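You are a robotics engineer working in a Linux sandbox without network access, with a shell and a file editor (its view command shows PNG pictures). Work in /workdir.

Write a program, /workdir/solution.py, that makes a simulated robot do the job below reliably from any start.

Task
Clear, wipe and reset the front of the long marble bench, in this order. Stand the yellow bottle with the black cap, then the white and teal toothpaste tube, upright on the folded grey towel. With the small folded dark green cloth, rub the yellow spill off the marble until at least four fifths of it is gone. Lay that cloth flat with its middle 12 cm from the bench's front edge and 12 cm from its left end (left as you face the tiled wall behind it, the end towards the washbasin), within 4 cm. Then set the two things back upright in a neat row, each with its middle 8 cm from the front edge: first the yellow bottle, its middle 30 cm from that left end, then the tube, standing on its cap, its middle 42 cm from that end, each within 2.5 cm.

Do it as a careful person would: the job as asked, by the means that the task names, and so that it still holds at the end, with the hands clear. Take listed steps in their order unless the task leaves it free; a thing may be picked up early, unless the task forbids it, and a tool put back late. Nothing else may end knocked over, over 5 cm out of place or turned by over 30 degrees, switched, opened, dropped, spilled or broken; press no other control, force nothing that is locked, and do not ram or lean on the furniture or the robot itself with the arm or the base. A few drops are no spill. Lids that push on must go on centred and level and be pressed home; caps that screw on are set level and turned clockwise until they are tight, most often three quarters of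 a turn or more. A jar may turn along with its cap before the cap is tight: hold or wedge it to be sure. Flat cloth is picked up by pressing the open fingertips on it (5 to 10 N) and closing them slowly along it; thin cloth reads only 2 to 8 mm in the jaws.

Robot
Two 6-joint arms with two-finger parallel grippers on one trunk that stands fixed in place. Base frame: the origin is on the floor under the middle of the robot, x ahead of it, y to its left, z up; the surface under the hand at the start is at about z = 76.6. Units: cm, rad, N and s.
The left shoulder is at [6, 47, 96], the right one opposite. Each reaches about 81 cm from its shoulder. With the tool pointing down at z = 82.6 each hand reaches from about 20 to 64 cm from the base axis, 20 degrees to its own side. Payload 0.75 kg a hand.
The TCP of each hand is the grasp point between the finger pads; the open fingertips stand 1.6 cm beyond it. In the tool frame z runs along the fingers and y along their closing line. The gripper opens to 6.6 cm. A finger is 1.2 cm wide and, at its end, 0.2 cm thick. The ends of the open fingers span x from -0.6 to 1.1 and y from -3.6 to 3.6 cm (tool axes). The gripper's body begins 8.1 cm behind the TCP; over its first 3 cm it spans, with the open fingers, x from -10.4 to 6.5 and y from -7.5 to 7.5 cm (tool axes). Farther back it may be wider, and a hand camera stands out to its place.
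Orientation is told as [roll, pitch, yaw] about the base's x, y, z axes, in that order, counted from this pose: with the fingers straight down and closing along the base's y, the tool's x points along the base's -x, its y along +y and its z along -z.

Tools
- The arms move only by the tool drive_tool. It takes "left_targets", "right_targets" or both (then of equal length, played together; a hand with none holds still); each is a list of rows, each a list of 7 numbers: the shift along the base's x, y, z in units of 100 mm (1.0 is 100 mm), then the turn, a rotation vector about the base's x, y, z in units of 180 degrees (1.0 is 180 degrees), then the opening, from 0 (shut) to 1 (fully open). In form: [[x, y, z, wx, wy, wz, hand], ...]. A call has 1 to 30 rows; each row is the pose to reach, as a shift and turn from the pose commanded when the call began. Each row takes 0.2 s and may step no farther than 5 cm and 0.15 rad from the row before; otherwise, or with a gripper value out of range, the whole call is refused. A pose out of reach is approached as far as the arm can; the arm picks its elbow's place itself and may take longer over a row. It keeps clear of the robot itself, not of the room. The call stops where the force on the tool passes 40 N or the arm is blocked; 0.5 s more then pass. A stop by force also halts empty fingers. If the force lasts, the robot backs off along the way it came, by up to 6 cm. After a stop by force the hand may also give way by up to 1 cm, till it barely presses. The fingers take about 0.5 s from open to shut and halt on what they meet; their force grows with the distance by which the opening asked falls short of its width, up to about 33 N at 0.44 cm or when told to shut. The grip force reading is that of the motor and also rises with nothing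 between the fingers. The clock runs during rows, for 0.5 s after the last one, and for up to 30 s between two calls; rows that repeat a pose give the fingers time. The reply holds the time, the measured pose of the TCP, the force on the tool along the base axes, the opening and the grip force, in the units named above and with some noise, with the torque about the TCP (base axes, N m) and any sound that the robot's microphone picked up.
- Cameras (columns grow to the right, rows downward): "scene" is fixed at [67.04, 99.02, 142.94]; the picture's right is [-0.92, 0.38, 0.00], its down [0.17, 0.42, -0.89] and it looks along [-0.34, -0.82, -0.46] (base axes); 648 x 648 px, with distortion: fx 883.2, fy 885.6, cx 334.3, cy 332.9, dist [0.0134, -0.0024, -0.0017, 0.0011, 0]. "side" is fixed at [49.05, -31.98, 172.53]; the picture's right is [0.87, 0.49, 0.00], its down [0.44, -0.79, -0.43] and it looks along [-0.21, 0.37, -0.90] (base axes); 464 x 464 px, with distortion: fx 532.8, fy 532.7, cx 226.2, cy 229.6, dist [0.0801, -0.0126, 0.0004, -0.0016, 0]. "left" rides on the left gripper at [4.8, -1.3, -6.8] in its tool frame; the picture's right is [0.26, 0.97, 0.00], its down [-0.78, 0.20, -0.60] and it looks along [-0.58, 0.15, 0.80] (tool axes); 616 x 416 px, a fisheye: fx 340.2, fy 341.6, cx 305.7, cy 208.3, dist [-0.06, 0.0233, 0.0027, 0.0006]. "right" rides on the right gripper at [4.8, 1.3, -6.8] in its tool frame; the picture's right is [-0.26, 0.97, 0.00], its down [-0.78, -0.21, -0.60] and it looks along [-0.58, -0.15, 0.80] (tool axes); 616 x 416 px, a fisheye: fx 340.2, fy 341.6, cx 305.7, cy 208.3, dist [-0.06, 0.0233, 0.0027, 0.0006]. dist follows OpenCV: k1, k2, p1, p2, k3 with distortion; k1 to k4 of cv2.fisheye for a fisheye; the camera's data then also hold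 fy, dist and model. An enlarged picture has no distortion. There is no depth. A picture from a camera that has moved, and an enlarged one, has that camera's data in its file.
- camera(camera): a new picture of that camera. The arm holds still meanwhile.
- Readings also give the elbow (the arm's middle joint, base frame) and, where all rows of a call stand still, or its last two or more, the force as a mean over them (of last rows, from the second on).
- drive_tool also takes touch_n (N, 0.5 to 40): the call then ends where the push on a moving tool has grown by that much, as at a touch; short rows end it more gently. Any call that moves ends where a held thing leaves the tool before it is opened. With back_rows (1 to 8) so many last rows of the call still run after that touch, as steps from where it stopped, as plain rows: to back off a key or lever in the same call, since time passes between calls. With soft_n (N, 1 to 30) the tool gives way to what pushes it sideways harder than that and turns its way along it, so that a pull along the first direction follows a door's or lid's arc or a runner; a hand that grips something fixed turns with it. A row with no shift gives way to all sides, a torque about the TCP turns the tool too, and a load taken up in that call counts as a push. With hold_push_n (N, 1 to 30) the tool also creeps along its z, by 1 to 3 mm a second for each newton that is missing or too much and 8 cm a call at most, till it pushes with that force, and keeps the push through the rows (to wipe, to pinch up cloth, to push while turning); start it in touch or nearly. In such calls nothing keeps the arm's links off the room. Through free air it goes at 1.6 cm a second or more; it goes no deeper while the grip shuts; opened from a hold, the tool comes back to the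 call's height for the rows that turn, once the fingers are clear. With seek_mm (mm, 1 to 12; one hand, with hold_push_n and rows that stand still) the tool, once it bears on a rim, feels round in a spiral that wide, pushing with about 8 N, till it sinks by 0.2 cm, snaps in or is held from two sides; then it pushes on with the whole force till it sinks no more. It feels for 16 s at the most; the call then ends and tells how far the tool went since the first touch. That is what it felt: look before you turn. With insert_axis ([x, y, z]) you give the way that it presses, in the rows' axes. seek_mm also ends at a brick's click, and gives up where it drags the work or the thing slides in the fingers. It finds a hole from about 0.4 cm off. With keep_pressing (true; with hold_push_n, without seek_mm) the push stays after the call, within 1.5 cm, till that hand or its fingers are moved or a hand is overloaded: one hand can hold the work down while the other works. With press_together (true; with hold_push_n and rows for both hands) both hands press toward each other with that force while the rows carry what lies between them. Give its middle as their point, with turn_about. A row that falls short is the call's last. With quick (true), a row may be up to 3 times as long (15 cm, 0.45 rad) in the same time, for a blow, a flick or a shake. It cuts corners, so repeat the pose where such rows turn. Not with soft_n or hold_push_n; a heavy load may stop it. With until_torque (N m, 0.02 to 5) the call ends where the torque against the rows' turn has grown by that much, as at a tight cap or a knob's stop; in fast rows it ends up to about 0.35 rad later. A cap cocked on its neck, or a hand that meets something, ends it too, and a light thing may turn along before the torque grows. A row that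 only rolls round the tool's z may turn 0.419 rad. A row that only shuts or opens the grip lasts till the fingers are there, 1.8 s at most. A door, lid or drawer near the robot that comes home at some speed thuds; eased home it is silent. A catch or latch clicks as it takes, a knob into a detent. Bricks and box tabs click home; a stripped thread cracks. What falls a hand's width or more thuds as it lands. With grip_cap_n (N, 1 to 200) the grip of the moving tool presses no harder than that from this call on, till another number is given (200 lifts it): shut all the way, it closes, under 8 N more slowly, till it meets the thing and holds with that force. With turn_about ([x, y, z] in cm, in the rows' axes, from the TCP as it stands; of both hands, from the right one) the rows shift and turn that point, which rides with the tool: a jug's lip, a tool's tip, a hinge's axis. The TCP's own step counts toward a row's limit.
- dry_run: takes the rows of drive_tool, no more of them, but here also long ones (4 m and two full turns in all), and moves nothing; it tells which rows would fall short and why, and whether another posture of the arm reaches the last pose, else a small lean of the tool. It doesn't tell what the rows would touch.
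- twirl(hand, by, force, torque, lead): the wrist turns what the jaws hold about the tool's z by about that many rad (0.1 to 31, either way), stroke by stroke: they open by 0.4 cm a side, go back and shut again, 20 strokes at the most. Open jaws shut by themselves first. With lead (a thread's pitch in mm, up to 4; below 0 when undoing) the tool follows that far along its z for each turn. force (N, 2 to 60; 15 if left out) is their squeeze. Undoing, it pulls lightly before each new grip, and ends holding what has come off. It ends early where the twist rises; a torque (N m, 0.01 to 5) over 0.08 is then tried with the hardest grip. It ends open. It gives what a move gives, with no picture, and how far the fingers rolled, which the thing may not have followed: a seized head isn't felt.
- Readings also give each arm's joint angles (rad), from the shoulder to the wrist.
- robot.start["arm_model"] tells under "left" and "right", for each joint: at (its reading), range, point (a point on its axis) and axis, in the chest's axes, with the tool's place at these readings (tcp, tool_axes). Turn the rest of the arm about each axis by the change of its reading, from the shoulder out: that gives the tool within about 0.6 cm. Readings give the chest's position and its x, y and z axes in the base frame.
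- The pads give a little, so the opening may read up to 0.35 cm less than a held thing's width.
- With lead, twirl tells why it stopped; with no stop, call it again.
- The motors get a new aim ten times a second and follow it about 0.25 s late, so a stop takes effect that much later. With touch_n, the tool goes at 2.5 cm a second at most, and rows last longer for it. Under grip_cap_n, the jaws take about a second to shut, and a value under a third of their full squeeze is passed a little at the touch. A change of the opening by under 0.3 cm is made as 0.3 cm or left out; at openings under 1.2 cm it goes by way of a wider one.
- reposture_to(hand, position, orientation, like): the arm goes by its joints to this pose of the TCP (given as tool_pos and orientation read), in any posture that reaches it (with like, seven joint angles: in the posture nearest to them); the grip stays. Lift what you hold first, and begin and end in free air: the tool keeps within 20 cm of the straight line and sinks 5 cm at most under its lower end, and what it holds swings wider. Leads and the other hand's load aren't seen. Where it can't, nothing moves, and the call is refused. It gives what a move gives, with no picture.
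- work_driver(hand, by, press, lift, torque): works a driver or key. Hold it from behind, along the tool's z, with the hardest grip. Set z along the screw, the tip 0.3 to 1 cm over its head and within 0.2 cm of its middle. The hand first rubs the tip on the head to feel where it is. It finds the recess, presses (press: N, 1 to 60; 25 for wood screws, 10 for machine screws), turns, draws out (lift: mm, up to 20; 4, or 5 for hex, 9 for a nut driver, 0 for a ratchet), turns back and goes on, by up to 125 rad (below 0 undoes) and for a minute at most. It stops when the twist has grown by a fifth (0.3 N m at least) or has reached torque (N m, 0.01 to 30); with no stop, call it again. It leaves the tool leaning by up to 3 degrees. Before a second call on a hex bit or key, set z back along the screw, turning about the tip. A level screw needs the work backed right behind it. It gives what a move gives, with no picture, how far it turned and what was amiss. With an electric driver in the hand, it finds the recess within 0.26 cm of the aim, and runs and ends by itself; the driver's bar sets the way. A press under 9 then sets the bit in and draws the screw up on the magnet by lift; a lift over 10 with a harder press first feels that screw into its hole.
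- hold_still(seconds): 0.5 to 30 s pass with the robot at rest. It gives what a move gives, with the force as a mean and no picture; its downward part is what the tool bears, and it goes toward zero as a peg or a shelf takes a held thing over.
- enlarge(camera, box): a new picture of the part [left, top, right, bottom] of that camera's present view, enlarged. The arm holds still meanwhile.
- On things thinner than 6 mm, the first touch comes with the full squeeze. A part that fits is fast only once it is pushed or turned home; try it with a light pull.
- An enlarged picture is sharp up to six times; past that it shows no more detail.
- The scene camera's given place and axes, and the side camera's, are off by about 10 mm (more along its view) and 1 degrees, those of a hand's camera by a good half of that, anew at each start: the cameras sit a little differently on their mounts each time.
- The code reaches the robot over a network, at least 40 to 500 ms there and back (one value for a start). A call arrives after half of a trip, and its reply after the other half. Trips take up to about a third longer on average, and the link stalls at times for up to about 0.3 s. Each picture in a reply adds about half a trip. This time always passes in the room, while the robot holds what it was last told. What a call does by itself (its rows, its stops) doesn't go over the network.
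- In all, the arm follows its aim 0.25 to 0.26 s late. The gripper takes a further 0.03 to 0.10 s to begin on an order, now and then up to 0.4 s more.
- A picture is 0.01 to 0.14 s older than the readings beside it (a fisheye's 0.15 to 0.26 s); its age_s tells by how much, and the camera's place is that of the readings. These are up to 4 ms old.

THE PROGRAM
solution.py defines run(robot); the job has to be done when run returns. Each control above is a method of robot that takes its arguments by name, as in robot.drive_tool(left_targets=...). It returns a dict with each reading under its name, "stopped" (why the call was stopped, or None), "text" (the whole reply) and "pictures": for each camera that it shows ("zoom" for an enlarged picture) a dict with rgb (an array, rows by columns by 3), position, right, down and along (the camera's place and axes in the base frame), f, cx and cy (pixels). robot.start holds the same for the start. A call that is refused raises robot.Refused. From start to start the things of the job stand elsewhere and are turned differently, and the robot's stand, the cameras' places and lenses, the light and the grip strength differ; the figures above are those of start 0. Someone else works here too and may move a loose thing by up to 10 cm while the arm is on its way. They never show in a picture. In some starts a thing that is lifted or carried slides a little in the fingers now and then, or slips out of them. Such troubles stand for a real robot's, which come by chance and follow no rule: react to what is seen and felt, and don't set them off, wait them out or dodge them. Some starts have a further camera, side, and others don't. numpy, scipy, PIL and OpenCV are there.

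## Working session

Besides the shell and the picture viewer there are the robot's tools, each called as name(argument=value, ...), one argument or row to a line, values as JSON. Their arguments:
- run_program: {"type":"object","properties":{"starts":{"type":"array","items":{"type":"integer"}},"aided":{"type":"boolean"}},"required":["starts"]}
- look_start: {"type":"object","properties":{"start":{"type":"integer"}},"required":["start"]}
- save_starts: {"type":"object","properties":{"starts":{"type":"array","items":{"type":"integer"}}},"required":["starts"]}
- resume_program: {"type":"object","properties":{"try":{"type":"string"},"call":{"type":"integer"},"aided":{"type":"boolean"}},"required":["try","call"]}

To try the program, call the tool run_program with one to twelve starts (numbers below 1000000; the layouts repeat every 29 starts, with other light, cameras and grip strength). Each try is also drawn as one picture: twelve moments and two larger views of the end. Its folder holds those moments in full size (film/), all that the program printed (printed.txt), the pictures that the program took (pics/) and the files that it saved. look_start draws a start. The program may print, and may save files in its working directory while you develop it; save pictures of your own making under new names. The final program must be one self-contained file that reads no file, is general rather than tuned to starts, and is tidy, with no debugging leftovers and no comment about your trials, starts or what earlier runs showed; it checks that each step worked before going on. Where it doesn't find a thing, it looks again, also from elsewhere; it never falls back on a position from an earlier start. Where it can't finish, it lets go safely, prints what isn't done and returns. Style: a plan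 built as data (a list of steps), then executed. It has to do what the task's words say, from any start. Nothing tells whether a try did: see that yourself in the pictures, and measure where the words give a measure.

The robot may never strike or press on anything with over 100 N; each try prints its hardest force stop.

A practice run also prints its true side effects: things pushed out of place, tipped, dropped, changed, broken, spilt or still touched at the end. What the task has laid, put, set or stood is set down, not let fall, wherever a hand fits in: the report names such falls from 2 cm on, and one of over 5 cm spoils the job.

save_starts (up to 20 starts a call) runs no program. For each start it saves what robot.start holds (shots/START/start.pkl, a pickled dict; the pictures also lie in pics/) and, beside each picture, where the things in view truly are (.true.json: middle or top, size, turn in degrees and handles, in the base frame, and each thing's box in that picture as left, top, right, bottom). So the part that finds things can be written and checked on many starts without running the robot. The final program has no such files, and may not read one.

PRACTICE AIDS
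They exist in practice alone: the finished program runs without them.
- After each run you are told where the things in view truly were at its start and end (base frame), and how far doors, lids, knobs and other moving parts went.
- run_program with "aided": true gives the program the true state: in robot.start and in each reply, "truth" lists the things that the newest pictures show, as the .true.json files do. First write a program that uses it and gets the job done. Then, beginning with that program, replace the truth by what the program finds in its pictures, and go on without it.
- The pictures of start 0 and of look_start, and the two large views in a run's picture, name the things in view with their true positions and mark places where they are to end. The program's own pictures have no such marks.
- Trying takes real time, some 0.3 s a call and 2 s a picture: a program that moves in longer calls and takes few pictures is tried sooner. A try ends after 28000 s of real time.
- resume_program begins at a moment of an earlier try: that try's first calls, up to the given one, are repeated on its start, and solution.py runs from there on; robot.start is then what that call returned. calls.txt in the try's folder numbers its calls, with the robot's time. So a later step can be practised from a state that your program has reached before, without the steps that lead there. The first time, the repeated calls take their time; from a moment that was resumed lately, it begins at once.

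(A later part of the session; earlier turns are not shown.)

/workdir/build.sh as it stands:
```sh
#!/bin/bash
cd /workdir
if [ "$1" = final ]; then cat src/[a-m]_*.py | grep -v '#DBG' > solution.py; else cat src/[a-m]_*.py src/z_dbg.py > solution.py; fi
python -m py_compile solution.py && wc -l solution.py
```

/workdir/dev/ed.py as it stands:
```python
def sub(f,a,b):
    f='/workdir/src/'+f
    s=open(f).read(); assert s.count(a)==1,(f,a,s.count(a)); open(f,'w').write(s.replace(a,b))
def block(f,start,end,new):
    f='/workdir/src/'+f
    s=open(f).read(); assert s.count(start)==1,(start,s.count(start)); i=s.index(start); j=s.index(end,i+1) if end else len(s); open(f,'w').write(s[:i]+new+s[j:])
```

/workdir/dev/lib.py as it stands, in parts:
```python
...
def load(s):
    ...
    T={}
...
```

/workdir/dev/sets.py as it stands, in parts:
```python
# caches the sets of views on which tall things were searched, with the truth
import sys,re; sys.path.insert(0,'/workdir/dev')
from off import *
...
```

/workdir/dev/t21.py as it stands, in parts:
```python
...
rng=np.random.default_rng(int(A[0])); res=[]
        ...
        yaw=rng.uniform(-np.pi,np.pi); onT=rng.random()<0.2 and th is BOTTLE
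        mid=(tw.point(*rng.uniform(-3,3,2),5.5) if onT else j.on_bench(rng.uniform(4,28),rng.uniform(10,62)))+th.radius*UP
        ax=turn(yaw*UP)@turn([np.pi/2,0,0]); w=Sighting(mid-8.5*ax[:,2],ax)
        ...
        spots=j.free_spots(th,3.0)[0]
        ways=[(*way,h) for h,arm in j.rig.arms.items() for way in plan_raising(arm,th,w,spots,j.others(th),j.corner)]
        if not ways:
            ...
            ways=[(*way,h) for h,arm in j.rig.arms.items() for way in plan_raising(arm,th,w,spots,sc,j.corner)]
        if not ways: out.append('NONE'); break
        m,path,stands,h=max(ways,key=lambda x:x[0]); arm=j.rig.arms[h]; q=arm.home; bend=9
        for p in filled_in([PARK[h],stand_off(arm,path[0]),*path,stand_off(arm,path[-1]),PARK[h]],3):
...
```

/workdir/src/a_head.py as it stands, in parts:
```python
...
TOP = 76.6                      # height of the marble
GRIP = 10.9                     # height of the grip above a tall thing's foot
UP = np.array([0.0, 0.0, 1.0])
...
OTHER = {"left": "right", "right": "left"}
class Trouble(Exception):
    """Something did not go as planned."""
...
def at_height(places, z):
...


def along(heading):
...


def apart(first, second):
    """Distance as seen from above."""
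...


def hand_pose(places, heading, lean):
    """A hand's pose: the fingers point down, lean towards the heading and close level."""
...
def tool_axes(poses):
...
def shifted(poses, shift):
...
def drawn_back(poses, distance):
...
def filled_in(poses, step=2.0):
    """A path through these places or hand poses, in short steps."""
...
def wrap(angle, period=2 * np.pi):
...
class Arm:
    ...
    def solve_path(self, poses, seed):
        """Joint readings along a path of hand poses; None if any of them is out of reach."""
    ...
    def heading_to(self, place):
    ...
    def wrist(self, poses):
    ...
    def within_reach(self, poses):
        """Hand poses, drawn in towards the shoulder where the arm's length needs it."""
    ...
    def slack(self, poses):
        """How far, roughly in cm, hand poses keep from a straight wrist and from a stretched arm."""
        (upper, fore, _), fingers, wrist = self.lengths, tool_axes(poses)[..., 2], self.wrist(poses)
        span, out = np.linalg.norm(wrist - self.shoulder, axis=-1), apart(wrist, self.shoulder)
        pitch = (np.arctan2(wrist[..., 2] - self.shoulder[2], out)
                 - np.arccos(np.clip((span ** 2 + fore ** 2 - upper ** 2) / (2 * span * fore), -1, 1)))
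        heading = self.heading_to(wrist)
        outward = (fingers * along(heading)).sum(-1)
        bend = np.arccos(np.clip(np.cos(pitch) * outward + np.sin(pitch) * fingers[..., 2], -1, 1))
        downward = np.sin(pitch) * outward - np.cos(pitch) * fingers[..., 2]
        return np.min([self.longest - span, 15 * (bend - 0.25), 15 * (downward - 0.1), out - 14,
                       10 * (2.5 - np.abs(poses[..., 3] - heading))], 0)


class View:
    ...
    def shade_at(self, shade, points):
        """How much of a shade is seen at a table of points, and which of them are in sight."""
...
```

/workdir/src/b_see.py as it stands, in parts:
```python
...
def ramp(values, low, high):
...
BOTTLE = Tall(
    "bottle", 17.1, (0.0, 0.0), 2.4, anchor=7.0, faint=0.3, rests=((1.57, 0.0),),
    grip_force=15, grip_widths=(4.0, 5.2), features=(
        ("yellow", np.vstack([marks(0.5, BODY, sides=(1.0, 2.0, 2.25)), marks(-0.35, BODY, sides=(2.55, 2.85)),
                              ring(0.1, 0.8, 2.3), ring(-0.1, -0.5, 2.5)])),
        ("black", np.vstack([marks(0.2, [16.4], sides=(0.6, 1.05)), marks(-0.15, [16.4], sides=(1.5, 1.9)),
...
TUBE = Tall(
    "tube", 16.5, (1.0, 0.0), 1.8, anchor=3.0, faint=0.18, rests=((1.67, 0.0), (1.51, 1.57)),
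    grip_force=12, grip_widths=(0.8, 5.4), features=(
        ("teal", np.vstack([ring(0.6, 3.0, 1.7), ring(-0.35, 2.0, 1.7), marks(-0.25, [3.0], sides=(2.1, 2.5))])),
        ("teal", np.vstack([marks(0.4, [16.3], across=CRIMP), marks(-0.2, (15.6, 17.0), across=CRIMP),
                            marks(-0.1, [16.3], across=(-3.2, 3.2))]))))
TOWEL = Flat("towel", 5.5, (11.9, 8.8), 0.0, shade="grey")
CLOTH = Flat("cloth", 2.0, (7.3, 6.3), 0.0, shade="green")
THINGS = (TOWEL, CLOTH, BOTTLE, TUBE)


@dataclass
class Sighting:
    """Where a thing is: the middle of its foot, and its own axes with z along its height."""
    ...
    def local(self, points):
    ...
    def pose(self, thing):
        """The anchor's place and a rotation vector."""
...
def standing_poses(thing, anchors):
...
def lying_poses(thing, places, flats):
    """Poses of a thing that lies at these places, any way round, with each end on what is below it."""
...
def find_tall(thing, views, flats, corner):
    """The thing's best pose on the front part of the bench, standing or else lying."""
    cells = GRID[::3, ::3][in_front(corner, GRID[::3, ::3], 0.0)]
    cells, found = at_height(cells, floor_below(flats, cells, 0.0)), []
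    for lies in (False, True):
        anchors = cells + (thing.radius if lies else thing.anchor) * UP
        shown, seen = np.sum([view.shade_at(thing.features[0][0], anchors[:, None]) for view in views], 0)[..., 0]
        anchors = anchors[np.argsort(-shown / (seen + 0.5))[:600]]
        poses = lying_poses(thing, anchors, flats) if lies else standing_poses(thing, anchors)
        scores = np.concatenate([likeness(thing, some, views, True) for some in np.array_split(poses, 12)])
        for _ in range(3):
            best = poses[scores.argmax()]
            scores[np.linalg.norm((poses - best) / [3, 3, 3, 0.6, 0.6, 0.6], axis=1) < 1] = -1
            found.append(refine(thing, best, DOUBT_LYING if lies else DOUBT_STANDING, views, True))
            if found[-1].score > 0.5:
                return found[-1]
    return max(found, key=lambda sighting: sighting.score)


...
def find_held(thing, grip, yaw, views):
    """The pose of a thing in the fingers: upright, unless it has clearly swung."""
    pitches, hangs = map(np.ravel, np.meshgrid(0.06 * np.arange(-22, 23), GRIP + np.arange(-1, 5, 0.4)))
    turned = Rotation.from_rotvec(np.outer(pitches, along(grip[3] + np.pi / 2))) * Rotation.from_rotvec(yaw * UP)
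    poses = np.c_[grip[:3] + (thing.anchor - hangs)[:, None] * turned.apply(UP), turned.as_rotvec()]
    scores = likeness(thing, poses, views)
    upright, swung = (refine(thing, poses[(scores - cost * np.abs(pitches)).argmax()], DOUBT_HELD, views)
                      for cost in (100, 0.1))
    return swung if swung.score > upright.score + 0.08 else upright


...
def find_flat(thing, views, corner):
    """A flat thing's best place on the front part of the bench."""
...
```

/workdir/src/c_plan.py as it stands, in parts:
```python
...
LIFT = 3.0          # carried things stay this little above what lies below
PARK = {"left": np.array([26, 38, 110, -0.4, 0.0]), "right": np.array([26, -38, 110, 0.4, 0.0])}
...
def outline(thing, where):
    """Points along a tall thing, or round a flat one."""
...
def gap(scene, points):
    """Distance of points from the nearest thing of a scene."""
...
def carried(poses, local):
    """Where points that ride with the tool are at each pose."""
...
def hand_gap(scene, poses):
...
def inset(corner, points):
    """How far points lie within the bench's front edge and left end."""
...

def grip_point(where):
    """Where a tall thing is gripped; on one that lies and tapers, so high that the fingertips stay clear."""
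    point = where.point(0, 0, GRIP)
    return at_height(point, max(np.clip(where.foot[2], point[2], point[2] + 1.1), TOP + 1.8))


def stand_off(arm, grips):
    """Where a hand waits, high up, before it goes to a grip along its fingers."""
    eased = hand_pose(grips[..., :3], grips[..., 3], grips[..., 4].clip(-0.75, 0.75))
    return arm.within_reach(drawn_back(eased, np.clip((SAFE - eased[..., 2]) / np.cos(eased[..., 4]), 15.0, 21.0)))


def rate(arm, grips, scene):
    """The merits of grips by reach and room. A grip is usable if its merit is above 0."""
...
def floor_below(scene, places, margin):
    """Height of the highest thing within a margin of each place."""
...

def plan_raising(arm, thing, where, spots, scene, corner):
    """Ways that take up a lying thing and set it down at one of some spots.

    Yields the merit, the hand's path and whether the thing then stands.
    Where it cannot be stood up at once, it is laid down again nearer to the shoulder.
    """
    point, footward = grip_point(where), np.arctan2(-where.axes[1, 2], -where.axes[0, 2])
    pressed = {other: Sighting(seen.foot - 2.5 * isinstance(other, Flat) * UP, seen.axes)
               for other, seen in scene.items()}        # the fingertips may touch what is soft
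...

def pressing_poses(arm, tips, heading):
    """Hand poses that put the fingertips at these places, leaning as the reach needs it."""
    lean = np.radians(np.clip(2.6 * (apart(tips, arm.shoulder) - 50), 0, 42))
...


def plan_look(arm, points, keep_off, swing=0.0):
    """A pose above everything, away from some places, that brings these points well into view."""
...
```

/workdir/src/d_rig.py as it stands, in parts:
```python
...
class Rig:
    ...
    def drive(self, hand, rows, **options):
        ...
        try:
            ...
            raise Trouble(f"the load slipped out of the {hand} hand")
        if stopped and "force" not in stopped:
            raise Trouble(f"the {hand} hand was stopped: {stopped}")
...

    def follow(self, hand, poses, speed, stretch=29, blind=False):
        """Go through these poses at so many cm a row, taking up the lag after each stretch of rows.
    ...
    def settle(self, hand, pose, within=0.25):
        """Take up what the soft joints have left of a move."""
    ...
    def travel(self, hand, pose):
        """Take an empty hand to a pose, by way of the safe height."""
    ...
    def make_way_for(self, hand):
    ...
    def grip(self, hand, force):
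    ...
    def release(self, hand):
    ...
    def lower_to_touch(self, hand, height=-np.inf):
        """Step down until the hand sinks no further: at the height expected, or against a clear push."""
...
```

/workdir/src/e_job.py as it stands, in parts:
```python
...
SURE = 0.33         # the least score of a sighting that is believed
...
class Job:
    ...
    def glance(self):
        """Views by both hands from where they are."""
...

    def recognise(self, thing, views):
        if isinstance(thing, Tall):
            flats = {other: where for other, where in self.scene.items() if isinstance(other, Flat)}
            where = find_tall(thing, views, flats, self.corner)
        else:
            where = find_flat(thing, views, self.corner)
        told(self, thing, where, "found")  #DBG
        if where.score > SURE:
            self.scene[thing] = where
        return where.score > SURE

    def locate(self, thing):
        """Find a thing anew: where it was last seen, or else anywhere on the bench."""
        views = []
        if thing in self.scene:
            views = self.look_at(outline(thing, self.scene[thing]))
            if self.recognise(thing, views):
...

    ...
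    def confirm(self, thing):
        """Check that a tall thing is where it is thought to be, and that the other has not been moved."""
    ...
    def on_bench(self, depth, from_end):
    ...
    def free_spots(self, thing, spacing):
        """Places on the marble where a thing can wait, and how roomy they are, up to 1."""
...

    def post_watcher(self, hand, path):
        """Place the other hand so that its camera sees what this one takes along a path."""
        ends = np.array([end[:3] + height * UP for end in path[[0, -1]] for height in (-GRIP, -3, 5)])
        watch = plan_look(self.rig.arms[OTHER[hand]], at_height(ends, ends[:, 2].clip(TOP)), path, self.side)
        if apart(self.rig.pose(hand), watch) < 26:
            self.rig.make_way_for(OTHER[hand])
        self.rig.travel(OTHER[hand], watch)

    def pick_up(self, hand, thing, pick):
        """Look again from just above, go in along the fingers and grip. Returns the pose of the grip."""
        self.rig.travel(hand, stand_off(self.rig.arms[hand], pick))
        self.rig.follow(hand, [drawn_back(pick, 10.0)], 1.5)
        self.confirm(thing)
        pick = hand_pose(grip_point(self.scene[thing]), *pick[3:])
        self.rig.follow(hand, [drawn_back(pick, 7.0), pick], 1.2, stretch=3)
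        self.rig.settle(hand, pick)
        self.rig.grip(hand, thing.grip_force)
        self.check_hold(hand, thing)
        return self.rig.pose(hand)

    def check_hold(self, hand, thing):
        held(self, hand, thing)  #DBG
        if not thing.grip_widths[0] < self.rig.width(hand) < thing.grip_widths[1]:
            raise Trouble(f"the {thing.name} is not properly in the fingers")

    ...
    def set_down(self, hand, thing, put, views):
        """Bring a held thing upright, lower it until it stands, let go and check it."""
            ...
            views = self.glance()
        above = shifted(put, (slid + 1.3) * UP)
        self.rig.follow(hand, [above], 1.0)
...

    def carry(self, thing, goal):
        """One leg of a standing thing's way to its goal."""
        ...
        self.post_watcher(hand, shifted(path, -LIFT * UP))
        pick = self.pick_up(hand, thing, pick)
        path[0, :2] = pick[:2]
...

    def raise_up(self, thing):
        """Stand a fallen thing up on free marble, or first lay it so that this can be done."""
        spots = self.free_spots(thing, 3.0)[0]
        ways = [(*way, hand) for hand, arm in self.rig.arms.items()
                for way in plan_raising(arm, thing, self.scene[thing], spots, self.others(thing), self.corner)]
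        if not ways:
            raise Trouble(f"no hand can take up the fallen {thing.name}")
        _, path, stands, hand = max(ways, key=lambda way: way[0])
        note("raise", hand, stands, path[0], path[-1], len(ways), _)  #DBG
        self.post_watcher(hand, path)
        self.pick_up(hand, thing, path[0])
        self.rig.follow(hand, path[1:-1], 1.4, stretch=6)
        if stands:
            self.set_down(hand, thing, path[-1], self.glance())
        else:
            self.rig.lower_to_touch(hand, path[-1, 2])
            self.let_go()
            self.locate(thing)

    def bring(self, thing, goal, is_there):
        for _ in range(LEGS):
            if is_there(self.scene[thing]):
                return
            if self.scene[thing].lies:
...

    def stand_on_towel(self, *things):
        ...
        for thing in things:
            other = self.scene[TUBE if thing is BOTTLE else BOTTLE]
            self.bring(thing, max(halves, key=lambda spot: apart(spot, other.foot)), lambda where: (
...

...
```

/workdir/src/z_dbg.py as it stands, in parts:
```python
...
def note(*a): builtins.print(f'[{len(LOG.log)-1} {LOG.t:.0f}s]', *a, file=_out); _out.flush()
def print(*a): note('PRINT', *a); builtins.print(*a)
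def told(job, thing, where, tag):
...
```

```bash
cd /workdir && python - <<'E'
import pickle, numpy as np
np.set_printoptions(precision=3,suppress=True,linewidth=200)
log=pickle.load(open('runs/014_start17/log.pkl','rb'))
for i in list(range(272,276))+list(range(304,314)):
    n,k,o=log[i]
    if n=='drive_tool':
        r=np.array(k.get('left_targets',k.get('right_targets'))); print(i,o['t'],list(k),len(r),r[-1],o['left_tool_pos'],o['left_orientation'],o['left_joint angles'],o['left_wrist_force'],o['right_tool_pos'],o['left_elbow'],o['right_elbow'])
    else: print(i,n)
print(log[275][2]['text']); print(log[281][2]['text']); print(log[281][2].keys())
E
```

```text
272 camera
273 570.9 ['right_targets'] 9 [-1.404  0.588  0.007 -0.054  0.009 -0.101  1.   ] [26.77, 37.69, 109.75] [0.007, -0.009, -0.375] [0.428, -0.431, 0.0, 1.869, -0.007, 1.696, 0.051] [2.9, -0.9, -0.4] [25.61, 0.56, 105.27] [-0.48, 50.0, 125.7] [13.21, -28.71, 119.4]
274 574.7 ['left_targets'] 21 [ 0.483 -2.135 -1.243  0.175  0.063 -0.485  1.   ] [30.37, 20.58, 104.84] [0.033, 0.408, -1.644] [0.977, 0.185, 0.0, 1.426, -0.286, 1.827, -0.707] [-9.7, 14.4, -7.0] [25.58, 0.59, 105.31] [12.4, 37.6, 124.39] [13.21, -28.6, 119.4]
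275 575.7 ['left_targets'] 13 [ 0.332  0.079 -1.71   0.034 -0.01  -0.093  1.   ] [30.39, 20.5, 104.81] [0.033, 0.408, -1.646] [0.979, 0.187, 0.0, 1.426, -0.286, 1.827, -0.707] [-4.7, 9.1, -1.7] [25.58, 0.6, 105.31] [12.38, 37.5, 124.41] [13.21, -28.6, 119.4]
304 camera
305 639.6 ['right_targets'] 6 [ 0.315 -0.65  -0.002 -0.038 -0.003  0.045  1.   ] [26.42, 37.7, 110.28] [0.011, -0.023, -0.373] [0.438, -0.449, 0.0, 1.864, -0.012, 1.703, 0.063] [-4.4, 1.2, -3.4] [37.53, -0.75, 103.44] [-0.9, 50.21, 125.6] [19.0, -30.89, 118.58]
306 644.6 ['left_targets'] 21 [ 0.502 -2.151 -1.324  0.181  0.066 -0.488  1.   ] [31.6, 16.06, 97.03] [0.042, 0.516, -1.939] [1.08, 0.36, 0.0, 1.468, -0.414, 1.632, -0.829] [0.6, -2.5, 7.7] [37.52, -0.83, 103.55] [13.61, 32.79, 121.99] [18.89, -30.99, 118.59]
307 647.3 ['left_targets'] 9 [ 0.201  0.512 -0.949 -0.    -0.    -0.002  1.   ] [33.36, 20.96, 87.5] [0.042, 0.515, -1.946] [0.988, 0.387, 0.0, 1.773, -0.461, 1.292, -0.771] [0.3, -2.3, 5.9] [37.54, -0.86, 103.59] [15.3, 32.9, 121.5] [18.9, -31.0, 118.71]
308 camera
309 camera
310 650.1 ['left_targets'] 4 [ 0.074  0.154 -0.25   0.     0.     0.     1.   ] [34.06, 22.62, 85.15] [0.042, 0.515, -1.946] [0.951, 0.407, 0.0, 1.836, -0.487, 1.204, -0.759] [0.1, -3.5, 6.6] [37.55, -0.9, 103.68] [16.1, 32.9, 121.2] [18.9, -31.0, 118.71]
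311 651.7 ['left_targets'] 4 [ 0.07   0.148 -0.319  0.     0.001  0.     1.   ] [35.02, 24.16, 81.95] [0.039, 0.515, -1.95] [0.909, 0.461, 0.0, 1.883, -0.52, 1.103, -0.74] [1.3, -3.2, 6.4] [37.55, -0.91, 103.71] [17.49, 32.31, 120.2] [18.89, -31.09, 118.72]
312 653.4 ['left_targets'] 4 [ 0.05   0.15  -0.298 -0.    -0.001 -0.     1.   ] [35.41, 25.57, 78.87] [0.039, 0.515, -1.95] [0.88, 0.515, 0.0, 1.925, -0.562, 1.007, -0.702] [1.6, -4.0, 6.5] [37.53, -0.91, 103.74] [18.69, 31.6, 119.2] [18.89, -31.09, 118.72]
313 655.8 ['left_targets', 'grip_cap_n'] 3 [0. 0. 0. 0. 0. 0. 0.] [35.44, 25.6, 78.78] [0.04, 0.517, -1.951] [0.88, 0.517, 0.0, 1.927, -0.565, 1.005, -0.7] [-1.9, -0.9, 6.6] [37.53, -0.93, 103.79] [18.79, 31.6, 119.11] [18.89, -31.09, 118.72]
t: 575.7
left_tool_pos: [30.39, 20.5, 104.81]
left_orientation: [0.033, 0.408, -1.646]
left_wrist_force: [-4.7, 9.1, -1.7]
left_wrist_torque: [0.27, 0.22, 0.14]
left_width: 6.6
left_grasp_force: 0.1
left_joint angles: [0.979, 0.187, 0.0, 1.426, -0.286, 1.827, -0.707]
left_elbow: [12.38, 37.5, 124.41]
left hand out of reach, approached as far as the arm can: row 1 (row 1: the arm would meet the other arm; short by 1.2 cm and 0.017 rad)
right_tool_pos: [25.58, 0.6, 105.31]
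right_orientation: [-0.042, -0.117, 1.173]
right_wrist_force: [-6.3, -16.6, -6.9]
right_wrist_torque: [0.36, -0.06, 0.05]
right_width: 6.56
right_grasp_force: 0.0
right_joint angles: [1.199, 0.504, 0.0, 0.873, -0.045, 1.649, 0.021]
right_elbow: [13.21, -28.6, 119.4]
left joints allow a turn about the tool's z of: [0.0, -3.665]
chest position: [-0.0, -0.0, 96.0]
chest axes: [[1.0, 0.0, 0.0], [0.0, 1.0, 0.0], [0.0, 0.0, 1.0]]
t: 580.9
left_tool_pos: [30.39, 20.44, 104.79]
left_orientation: [0.035, 0.408, -1.647]
left_wrist_force: [-4.1, 4.8, -0.2]
left_wrist_torque: [0.14, 0.17, 0.09]
left_width: 6.6
left_grasp_force: 0.1
left_joint angles: [0.979, 0.188, 0.0, 1.424, -0.286, 1.826, -0.707]
left_elbow: [12.38, 37.5, 124.41]
left hand out of reach, approached as far as the arm can: row 1 (row 1: the arm would meet the other arm; short by 4.7 cm and 0.07 rad)
right_tool_pos: [25.55, 0.63, 105.28]
right_orientation: [-0.042, -0.117, 1.173]
right_wrist_force: [-4.1, -11.0, -5.0]
right_wrist_torque: [0.25, -0.06, 0.06]
right_width: 6.56
right_grasp_force: 0.0
right_joint angles: [1.199, 0.506, 0.0, 0.871, -0.045, 1.649, 0.021]
right_elbow: [13.21, -28.6, 119.4]
left joints allow a turn about the tool's z of: [0.0, -3.665]
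chest position: [-0.0, -0.0, 96.0]
chest axes: [[1.0, 0.0, 0.0], [0.0, 1.0, 0.0], [0.0, 0.0, 1.0]]
dict_keys(['stopped', 'text', 't', 'left_tool_pos', 'left_orientation', 'left_wrist_force', 'left_wrist_torque', 'left_width', 'left_grasp_force', 'left_joint angles', 'left_elbow', 'left hand out of reach, approached as far as the arm can', 'right_tool_pos', 'right_orientation', 'right_wrist_force', 'right_wrist_torque', 'right_width', 'right_grasp_force', 'right_joint angles', 'right_elbow', "left joints allow a turn about the tool's z of", 'chest position', 'chest axes', 'truth', 'pictures'])
```

```bash
cd /workdir && grep -l "out of reach" runs/01[1-3]*/out.txt; python - <<'E'
import sys; sys.path.insert(0,'/workdir/dev')
from ed import *
sub('a_head.py','''"""How far, roughly in cm, hand poses keep from a straight wrist and from a stretched arm."""''','''"""How far, roughly in cm, hand poses keep from a stretched arm, a straight wrist and the trunk."""''')
sub('a_head.py','''                       10 * (2.5 - np.abs(poses[..., 3] - heading))], 0)''','''                       10 * (2.5 - np.abs(poses[..., 3] - heading)), apart(wrist, UP) - 20], 0)''')
sub('d_rig.py','''        if stopped and "force" not in stopped:''','''        if "would meet" in self.reading["text"]:
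            raise Trouble(f"the robot itself is in the way of the {hand} hand")
        if stopped and "force" not in stopped:''')
block('b_see.py','        anchors = cells + (thing.radius','        scores = np.concatenate(','''        anchors = cells + (thing.radius if lies else thing.anchor) * UP
        round_about = anchors[:, None] + 0.7 * thing.radius * along(np.arange(6.0))
        shown, seen = np.sum([view.shade_at(thing.features[0][0], round_about) for view in views], (0, 3))
        anchors = anchors[np.argsort(-shown / (seen + 3))]
        poses = lying_poses(thing, anchors[:600], flats) if lies else standing_poses(thing, anchors[:1500])
''')
sub('b_see.py','GRIP + np.arange(-1, 5, 0.4)','GRIP + np.arange(-1.8, 5, 0.4)')
block('c_plan.py','def grip_point(where):','def stand_off(','''def grip_point(where, height=GRIP):
    """Where a tall thing is gripped; on one that lies and tapers, so high that the fingertips stay clear."""
    point = where.point(0, 0, height)
    return at_height(point, max(np.clip(where.foot[2], point[2], point[2] + 1.1), TOP + 1.8))


''')
block('c_plan.py','def plan_raising(','def pressing_poses(','''def lying_grips(arm, where, height, scene):
    """Usable grips on a lying thing, so far from its foot, with the change of lean that stands it up."""
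    point, footward = grip_point(where, height), np.arctan2(-where.axes[1, 2], -where.axes[0, 2])
    pressed = {other: Sighting(seen.foot - 2.5 * isinstance(other, Flat) * UP, seen.axes)
               for other, seen in scene.items()}        # the fingertips may touch what is soft
    for sense, slant in itertools.product((1, -1), np.radians([30, 15, 0, -15, -30, -42])):
        heading = arm.heading_to(point) + wrap(footward + (sense < 0) * np.pi - arm.heading_to(point))
        pick = hand_pose(point, heading, sense * slant)
        merit = rate(arm, pick[None], pressed)[0]
        if merit > 0:
            yield pick, merit, -sense * where.tilt


def plan_lift(arm, thing, load, pick, put, scene):
    """A hand's path up, across and down, with points of a held thing; None if it lacks room or reach."""
    hang = max(end[2] - carried(end, load)[:, 2].min() for end in (pick, put)) + thing.radius / 2
    floor = floor_below(scene, filled_in([pick[:3], put[:3]]), 8.0).max()
    level = max(floor + hang, pick[2]) + LIFT
    over = filled_in([arm.within_reach(shifted(end, (level - end[2]) * UP)) for end in (pick, put)])
    path = np.vstack([pick, over, put])
    room = min(hand_gap(scene, over).min(), gap(scene, carried(path[2:], load)).min() - thing.radius)
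    whole = [PARK[arm.hand], stand_off(arm, pick), *path, stand_off(arm, put), PARK[arm.hand]]
    if room > 0.5 and arm.slack(over).min() > -0.5 and arm.solve_path(filled_in(whole, 4.0), arm.home):
        return path
    return None


def plan_raising(arm, thing, where, spots, scene, corner, stands):
    """Merits and paths of ways that take up a lying thing and set it down at one of some spots.

    It is to stand there, or else to lie where the arm can work on it with ease.
    """
    headings = arm.heading_to(spots)[:, None] + np.radians(np.arange(-135, 136, 15))
    for height in (GRIP,) if stands else (8.0, 4.0):
        for pick, pick_merit, raising in lying_grips(arm, where, height, scene):
            load, lean = (outline(thing, where) - pick[:3]) @ tool_axes(pick), pick[4] + stands * raising
            puts = hand_pose(spots[:, None] + (GRIP if stands else thing.radius) * UP, headings, lean).reshape(-1, 5)
            merits = np.minimum(rate(arm, puts, scene), pick_merit) * (abs(lean) < 1.7)
            merits *= np.exp(-apart(puts, pick) / 60 - 0.5 * lean ** 2 - 0.05 * (puts[:, 3] - pick[3]) ** 2)
            if not stands:
                ends = carried(puts, load)
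                merits *= (ramp(inset(corner, ends).min(-1), 4, 7) * ramp(gap(scene, ends).min(-1), 3, 16)
                           * np.exp(-np.abs(apart(puts, arm.shoulder) - 38) / 10))
            for index in np.argsort(-merits)[:min(300, (merits > 0).sum()):10]:
                path = plan_lift(arm, thing, load, pick, puts[index], scene)
                if path is not None:
                    yield merits[index], path
                    break


''')
block('e_job.py','    def recognise(self, thing, views):','    def locate(','''    def recognise(self, thing, views):
        """Search some views for a thing. Less proof will do if it is found standing where it was."""
        known, least = self.scene.get(thing), SURE
        if isinstance(thing, Flat):
            where = find_flat(thing, views, self.corner)
        else:
            flats = {other: seen for other, seen in self.scene.items() if isinstance(other, Flat)}
            where = find_tall(thing, views, flats, self.corner)
            if known and not where.lies and np.linalg.norm(where.foot - known.foot) < 1.5:
                least = thing.faint
        told(self, thing, where, "found")  #DBG
        if where.score > least:
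            self.scene[thing] = where
        return where.score > least

''')
block('e_job.py','    def post_watcher(','    def check_hold(','''    def post_watcher(self, hand, path):
        """Place the other hand so that its camera sees what this one takes along a path."""
        arm, ends = self.rig.arms[hand], path[[0, -1]]
        way = np.vstack([path, stand_off(arm, ends)])
        points = np.vstack([at_height(ends, (ends[:, 2] + height).clip(TOP)) for height in (-GRIP, -3, 5)])
        watch = plan_look(self.rig.arms[OTHER[hand]], points, np.vstack([way[:, :3], arm.wrist(way)]), self.side)
        if apart(self.rig.pose(hand), watch) < 26:
            self.rig.make_way_for(OTHER[hand])
        self.rig.travel(OTHER[hand], watch)

    def pick_up(self, hand, thing, pick, force):
        """Look again from just above, go in along the fingers and grip. Returns the pose of the grip."""
        self.rig.travel(hand, stand_off(self.rig.arms[hand], pick))
        self.rig.follow(hand, [drawn_back(pick, 10.0)], 1.5)
        height = self.scene[thing].local(pick[:3])[2]
        self.confirm(thing)
        pick = hand_pose(grip_point(self.scene[thing], height), *pick[3:])
        self.rig.follow(hand, [drawn_back(pick, 7.0), pick], 1.2, stretch=3)
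        self.rig.settle(hand, pick)
        self.rig.grip(hand, force)
        self.check_hold(hand, thing)
        return self.rig.pose(hand)

''')
sub('e_job.py','pick = self.pick_up(hand, thing, pick)','pick = self.pick_up(hand, thing, pick, thing.grip_force)')
sub('e_job.py','above = shifted(put, (slid + 1.3) * UP)','above = shifted(put, (max(slid, -0.5) + 1.3) * UP)')
block('e_job.py','    def raise_up(','    def bring(','''    def raise_up(self, thing):
        """Stand a fallen thing up on free marble, or first lay it where this can be done."""
        spots, others = self.free_spots(thing, 3.0)[0], self.others(thing)
        for stands in (True, False):
            ways = [(*way, hand) for hand, arm in self.rig.arms.items()
                    for way in plan_raising(arm, thing, self.scene[thing], spots, others, self.corner, stands)]
            if ways:
                break
        else:
            raise Trouble(f"no hand can take up the fallen {thing.name}")
        _, path, hand = max(ways, key=lambda way: way[0])
        note("raise", hand, stands, path[0], path[-1], len(ways), _)  #DBG
        self.post_watcher(hand, path)
        self.pick_up(hand, thing, path[0], 1.6 * thing.grip_force)
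        self.rig.follow(hand, path[1:-1], 1.4, stretch=6)
        if stands:
            self.set_down(hand, thing, path[-1], self.glance())
        else:
            self.rig.lower_to_touch(hand, path[-1, 2])
            self.rig.release(hand)
            self.locate(thing)

''')
sub('zz_topple.py','pick = self.pick_up(hand, thing, pick)','pick = self.pick_up(hand, thing, pick, thing.grip_force)')
E
python - <<'E'
s=open('/workdir/dev/t21.py').read()
i=s.index("        ways=[(*way,h) for h,arm in j.rig.arms.items() for way in plan_raising(arm,th,w,spots,j.others"); k=s.index("        if not ways: out.append('NONE')")
s=s[:i]+"""        for stands in (True,False):
            ways=[(*way,h) for h,arm in j.rig.arms.items() for way in plan_raising(arm,th,w,spots,j.others(th),j.corner,stands)]
            if ways: break
"""+s[k:]
s=s.replace("m,path,stands,h=","m,path,h=").replace("mid=(tw.point(*rng.uniform(-3,3,2),5.5) if onT else j.on_bench(rng.uniform(4,28),rng.uniform(10,62)))","mid=(tw.point(*rng.uniform(-3,3,2),5.5) if onT else j.on_bench(rng.uniform(4,24),rng.uniform(18,55)))")
open('/workdir/dev/t21.py','w').write(s)
E
./build.sh; (python dev/t13.py > /tmp/a.txt; timeout 400 python dev/sets.py runs/014_start{17,19,20} >> /tmp/a.txt) & timeout 560 python dev/t21.py 1 100 | grep -E "NONE|b-9|nocloth|lay|[4-9]s"; wait; cat /tmp/a.txt
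```

```text
runs/012_start7/out.txt
1491 solution.py
b  [ 11. -47.] -179 NONE 0s
b  [  7. -36.] -160 l lay m0.32 l-15>-15 b0.58 l UP m0.53 l-0>90 b0.92 tilt0 2s
b  [ 16. -49.] 149 NONE 0s
b  [ 12. -29.] -36 NONE 0s
b  [ 12. -54.] -7 NONE 0s
b  [ 10. -47.] 174 NONE 0s
b  [  5. -25.] 101 l lay m1.27 l-0>0 b0.77 l UP m0.51 l-0>90 b0.76 tilt0 1s
b  [  7. -36.] 95 l lay m0.00 l30>30 b0.44 l UP m0.74 l-15>75 b1.01 tilt0 1s
b  [  8. -36.] -158 l lay m0.19 l0>0 b0.87 l UP m0.72 l-15>75 b1.11 tilt0 1s
b  [ 13. -28.] 18 l lay m0.42 l-30>-30 b0.96 l UP m0.86 l-30>60 b1.06 tilt0 1s
b  [ 13. -48.] 9 NONE 0s
b  [ 14. -26.] 99 l lay m1.61 l-0>0 b0.75 l UP m0.86 l-30>60 b1.06 tilt0 2s
t  [ 21. -52.] 112 r lay m0.37 l-0>0 b0.72 r UP m0.38 l-0>90 b0.68 tilt0 3s
b  [ 20. -55.] -55 NONE 0s
b  [  6. -34.] 42 NONE 0s
b  [  7. -48.] -155 r lay m0.65 l15>15 b0.49 r UP m0.73 l-15>75 b0.94 tilt0 2s
0 5 2s 245 ; 1 5 2s 245 ; 2 5 3s 245 ; 3 5 2s 245 ; 4 5 2s 245 ; 5 5 2s 245 ; 6 4 1s 245 ; 7 5 3s 245 ; 8 5 2s 245 ; 9 5 2s 245 ; 10 4 1s 245 ; 11 5 2s 245 ; 12 5 2s 245 ; 13 5 2s 245 ; 14 5 2s 245 ; 15 5 3s 245 ; 16 5 2s 245 ; 17 5 2s 245 ; 18 5 2s 245 ; 19 5 2s 245 ; 20 5 2s 245 ; 21 5 3s 245 ; 22 no truth 'front of the bench'
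23 5 2s 245 ; 24 5 3s 245 ; 25 5 2s 245 ; 26 5 1s 245 ; 27 5 2s 245 ; 28 5 3s 245 ; 
runs/014_start17
   44 22 b e0.4,0.0 t0 s0.67 t e0.4,0.0 t0 s0.67 4s |   73 6 bL e0.4,0.2 t3 s0.50 t e0.4,0.0 t0 s0.52 3s |   82 4 bL e8.0,-0.3 t6 s0.34 t e1.0,0.0 t0 s0.36 3s |   172 6 bL180 e61.1,-0.3 t-180 s0.20!END t e0.4,0.0 t0 s0.46 4s |   223 6 bL e0.4,-0.1 t0 s0.58 t e0.4,0.0 t0 s0.53 2s |   232 4 bL e0.4,-0.1 t-0 s0.56 t e0.4,0.0 t0 s0.58 2s |   272 4 bL e0.4,-0.1 t1 s0.71 t e0.4,0.0 t0 s0.65 2s |   295 6 bL e0.4,-0.2 t-1 s0.72 t e0.5,0.0 t0 s0.55 2s |   356 6 b e0.3,0.0 t0 s0.52 t e0.4,0.0 t0 s0.54 1s |   456 6 b e0.3,0.0 t0 s0.60 tL e0.5,-0.1 t2 s0.45 3s |   465 4 b e15.5,-11.4 t92 s0.34!END tL e13.3,-0.4 t1 s0.18 3s |
runs/014_start19
   44 22 b e0.2,0.0 t0 s0.71 t e0.4,0.0 t0 s0.53 3s |   72 6 bL e0.4,-0.2 t0 s0.50 t e0.3,0.0 t0 s0.53 2s |   81 4 bL e0.2,-0.2 t-0 s0.62 t e0.5,0.0 t0 s0.45 3s |   215 6 b e0.5,0.0 t0 s0.65 tL e0.3,0.1 t2 s0.35 2s |   224 4 b e71.4,-11.4 t91 s0.19!END tL e3.5,0.4 t-3 s0.35 3s |
runs/014_start20
   44 22 b e0.2,0.0 t0 s0.66 t e0.2,0.0 t0 s0.67 4s |   73 6 bL e0.2,-0.1 t1 s0.45 t e0.2,0.0 t0 s0.68 3s |   82 4 bL e0.2,-0.2 t-1 s0.59 t e4.9,-6.1 t87 s0.33 3s |   191 6 bL180 e0.4,-0.3 t-180 s0.20!END t e0.2,0.0 t0 s0.67 3s |
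```

```bash
cd /workdir && grep -B4 -A4 "out of reach" runs/012_start7/out.txt | cut -c1-220
```

```text
[166 290s]    down 0.48 -0.12 [6.9, -1.4, 24.5]
[167 291s]    down 0.33 -0.15 [4.2, -2.4, 28.6]
[168 293s]    down 0.12 -0.21 [1.6, -2.5, 28.4]
[168 293s] held tube right [ 43.82 -23.72  93.12   2.1    0.54] w 2.0 | truth@168 fwd/side/up [ 0.22 -0.45 -2.62] tilt 4 foot 82.0
[169 295s]    TEXT ["right hand out of reach, approached as far as the arm can: row 1 (row 1: the arm can't take that pose from this posture; short by 0.0 cm and 0.07 rad)"]
[173 300s] confirm tube [ 43.35 -23.91  82.1 ] yaw 122 tilt 0 s 0.35 | truth@173 err [-0.55 -0.11 -0.05] yaw 121.0 tilt 0
[173 300s] ===== rub the spill off
[183 324s] found cloth [55.4 -1.  76.6] yaw 0 tilt 0 s 0.88 | truth@183 err [-0.6  0.   0. ] yaw 0.0 tilt 0
[183 324s] spill 66.40000000000002 [41.79  7.96 76.6 ] 3.5200000000000005
--
[252 494s]    down 0.68 -0.68 [6.0, 10.6, 18.8]
[253 495s]    down 0.66 -0.03 [0.6, -0.2, 20.4]
[254 497s]    down 0.69 0.04 [-3.2, -9.1, 18.9]
[254 497s] held bottle right [35.98  7.49 88.19  1.07  0.5 ] w 4.49 | truth@254 fwd/side/up [ 0.38 -0.04 -3.19] tilt 1 foot 76.6
[255 500s]    TEXT ["right hand out of reach, approached as far as the arm can: row 1 (row 1: the arm can't take that pose from this posture; short by 0.0 cm and 0.087 rad)"]
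[259 505s] confirm bottle [35.84  7.53 76.6 ] yaw 151 tilt 0 s 0.69 | truth@259 err [-0.26 -0.17  0.  ] yaw -164.0 tilt 0
[259 505s] ===== set the tube back
[259 505s] leg tube right [ 43.35 -23.91  93.    -0.76   0.44] [35.6  -5.2  87.5   0.95  0.44] [2.69 2.14]
[265 518s] confirm tube [ 43.43 -23.99  82.1 ] yaw 118 tilt 0 s 0.46 | truth@265 err [-0.47 -0.19 -0.05] yaw 121.0 tilt 0
```

```bash
cd /workdir && python - <<'E'
import sys; sys.path.insert(0,'/workdir/dev')
from ed import *
block('e_job.py','    def raise_up(','        _, path, hand = max(ways','''    def make_room_round(self, fallen):
        """Move the other tall thing away from one that has fallen beside it."""
        other = OTHER_THING[fallen]
        where, point = self.scene[other], grip_point(self.scene[fallen])
        if where.lies or apart(where.foot, point) > 18:
            raise Trouble(f"no hand can take up the fallen {fallen.name}")
        spots = self.free_spots(other, 3.0)[0]
        self.carry(other, spots[(apart(spots, point).clip(max=24) - 0.5 * apart(spots, where.foot)).argmax()])

    def raise_up(self, thing):
        """Stand a fallen thing up on free marble, or first lay it where this can be done."""
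        spots, others = self.free_spots(thing, 3.0)[0], self.others(thing)
        for stands in (True, False):
            ways = [(*way, hand) for hand, arm in self.rig.arms.items()
                    for way in plan_raising(arm, thing, self.scene[thing], spots, others, self.corner, stands)]
            if ways:
                break
        else:
            self.make_room_round(thing)
            return
''')
sub('e_job.py','other = self.scene[TUBE if thing is BOTTLE else BOTTLE]','other = self.scene[OTHER_THING[thing]]')
sub('b_see.py','THINGS = (TOWEL, CLOTH, BOTTLE, TUBE)\n','THINGS = (TOWEL, CLOTH, BOTTLE, TUBE)\nOTHER_THING = {BOTTLE: TUBE, TUBE: BOTTLE}\n')
E
./build.sh && cat src/zz_topple.py >> solution.py; rm -rf runs/00[1-3]_* runs/00[5-9]_*; df -h /workdir | tail -1
```

```text
1502 solution.py
/dev/vda        252G  4.4G   77G   6% /
```

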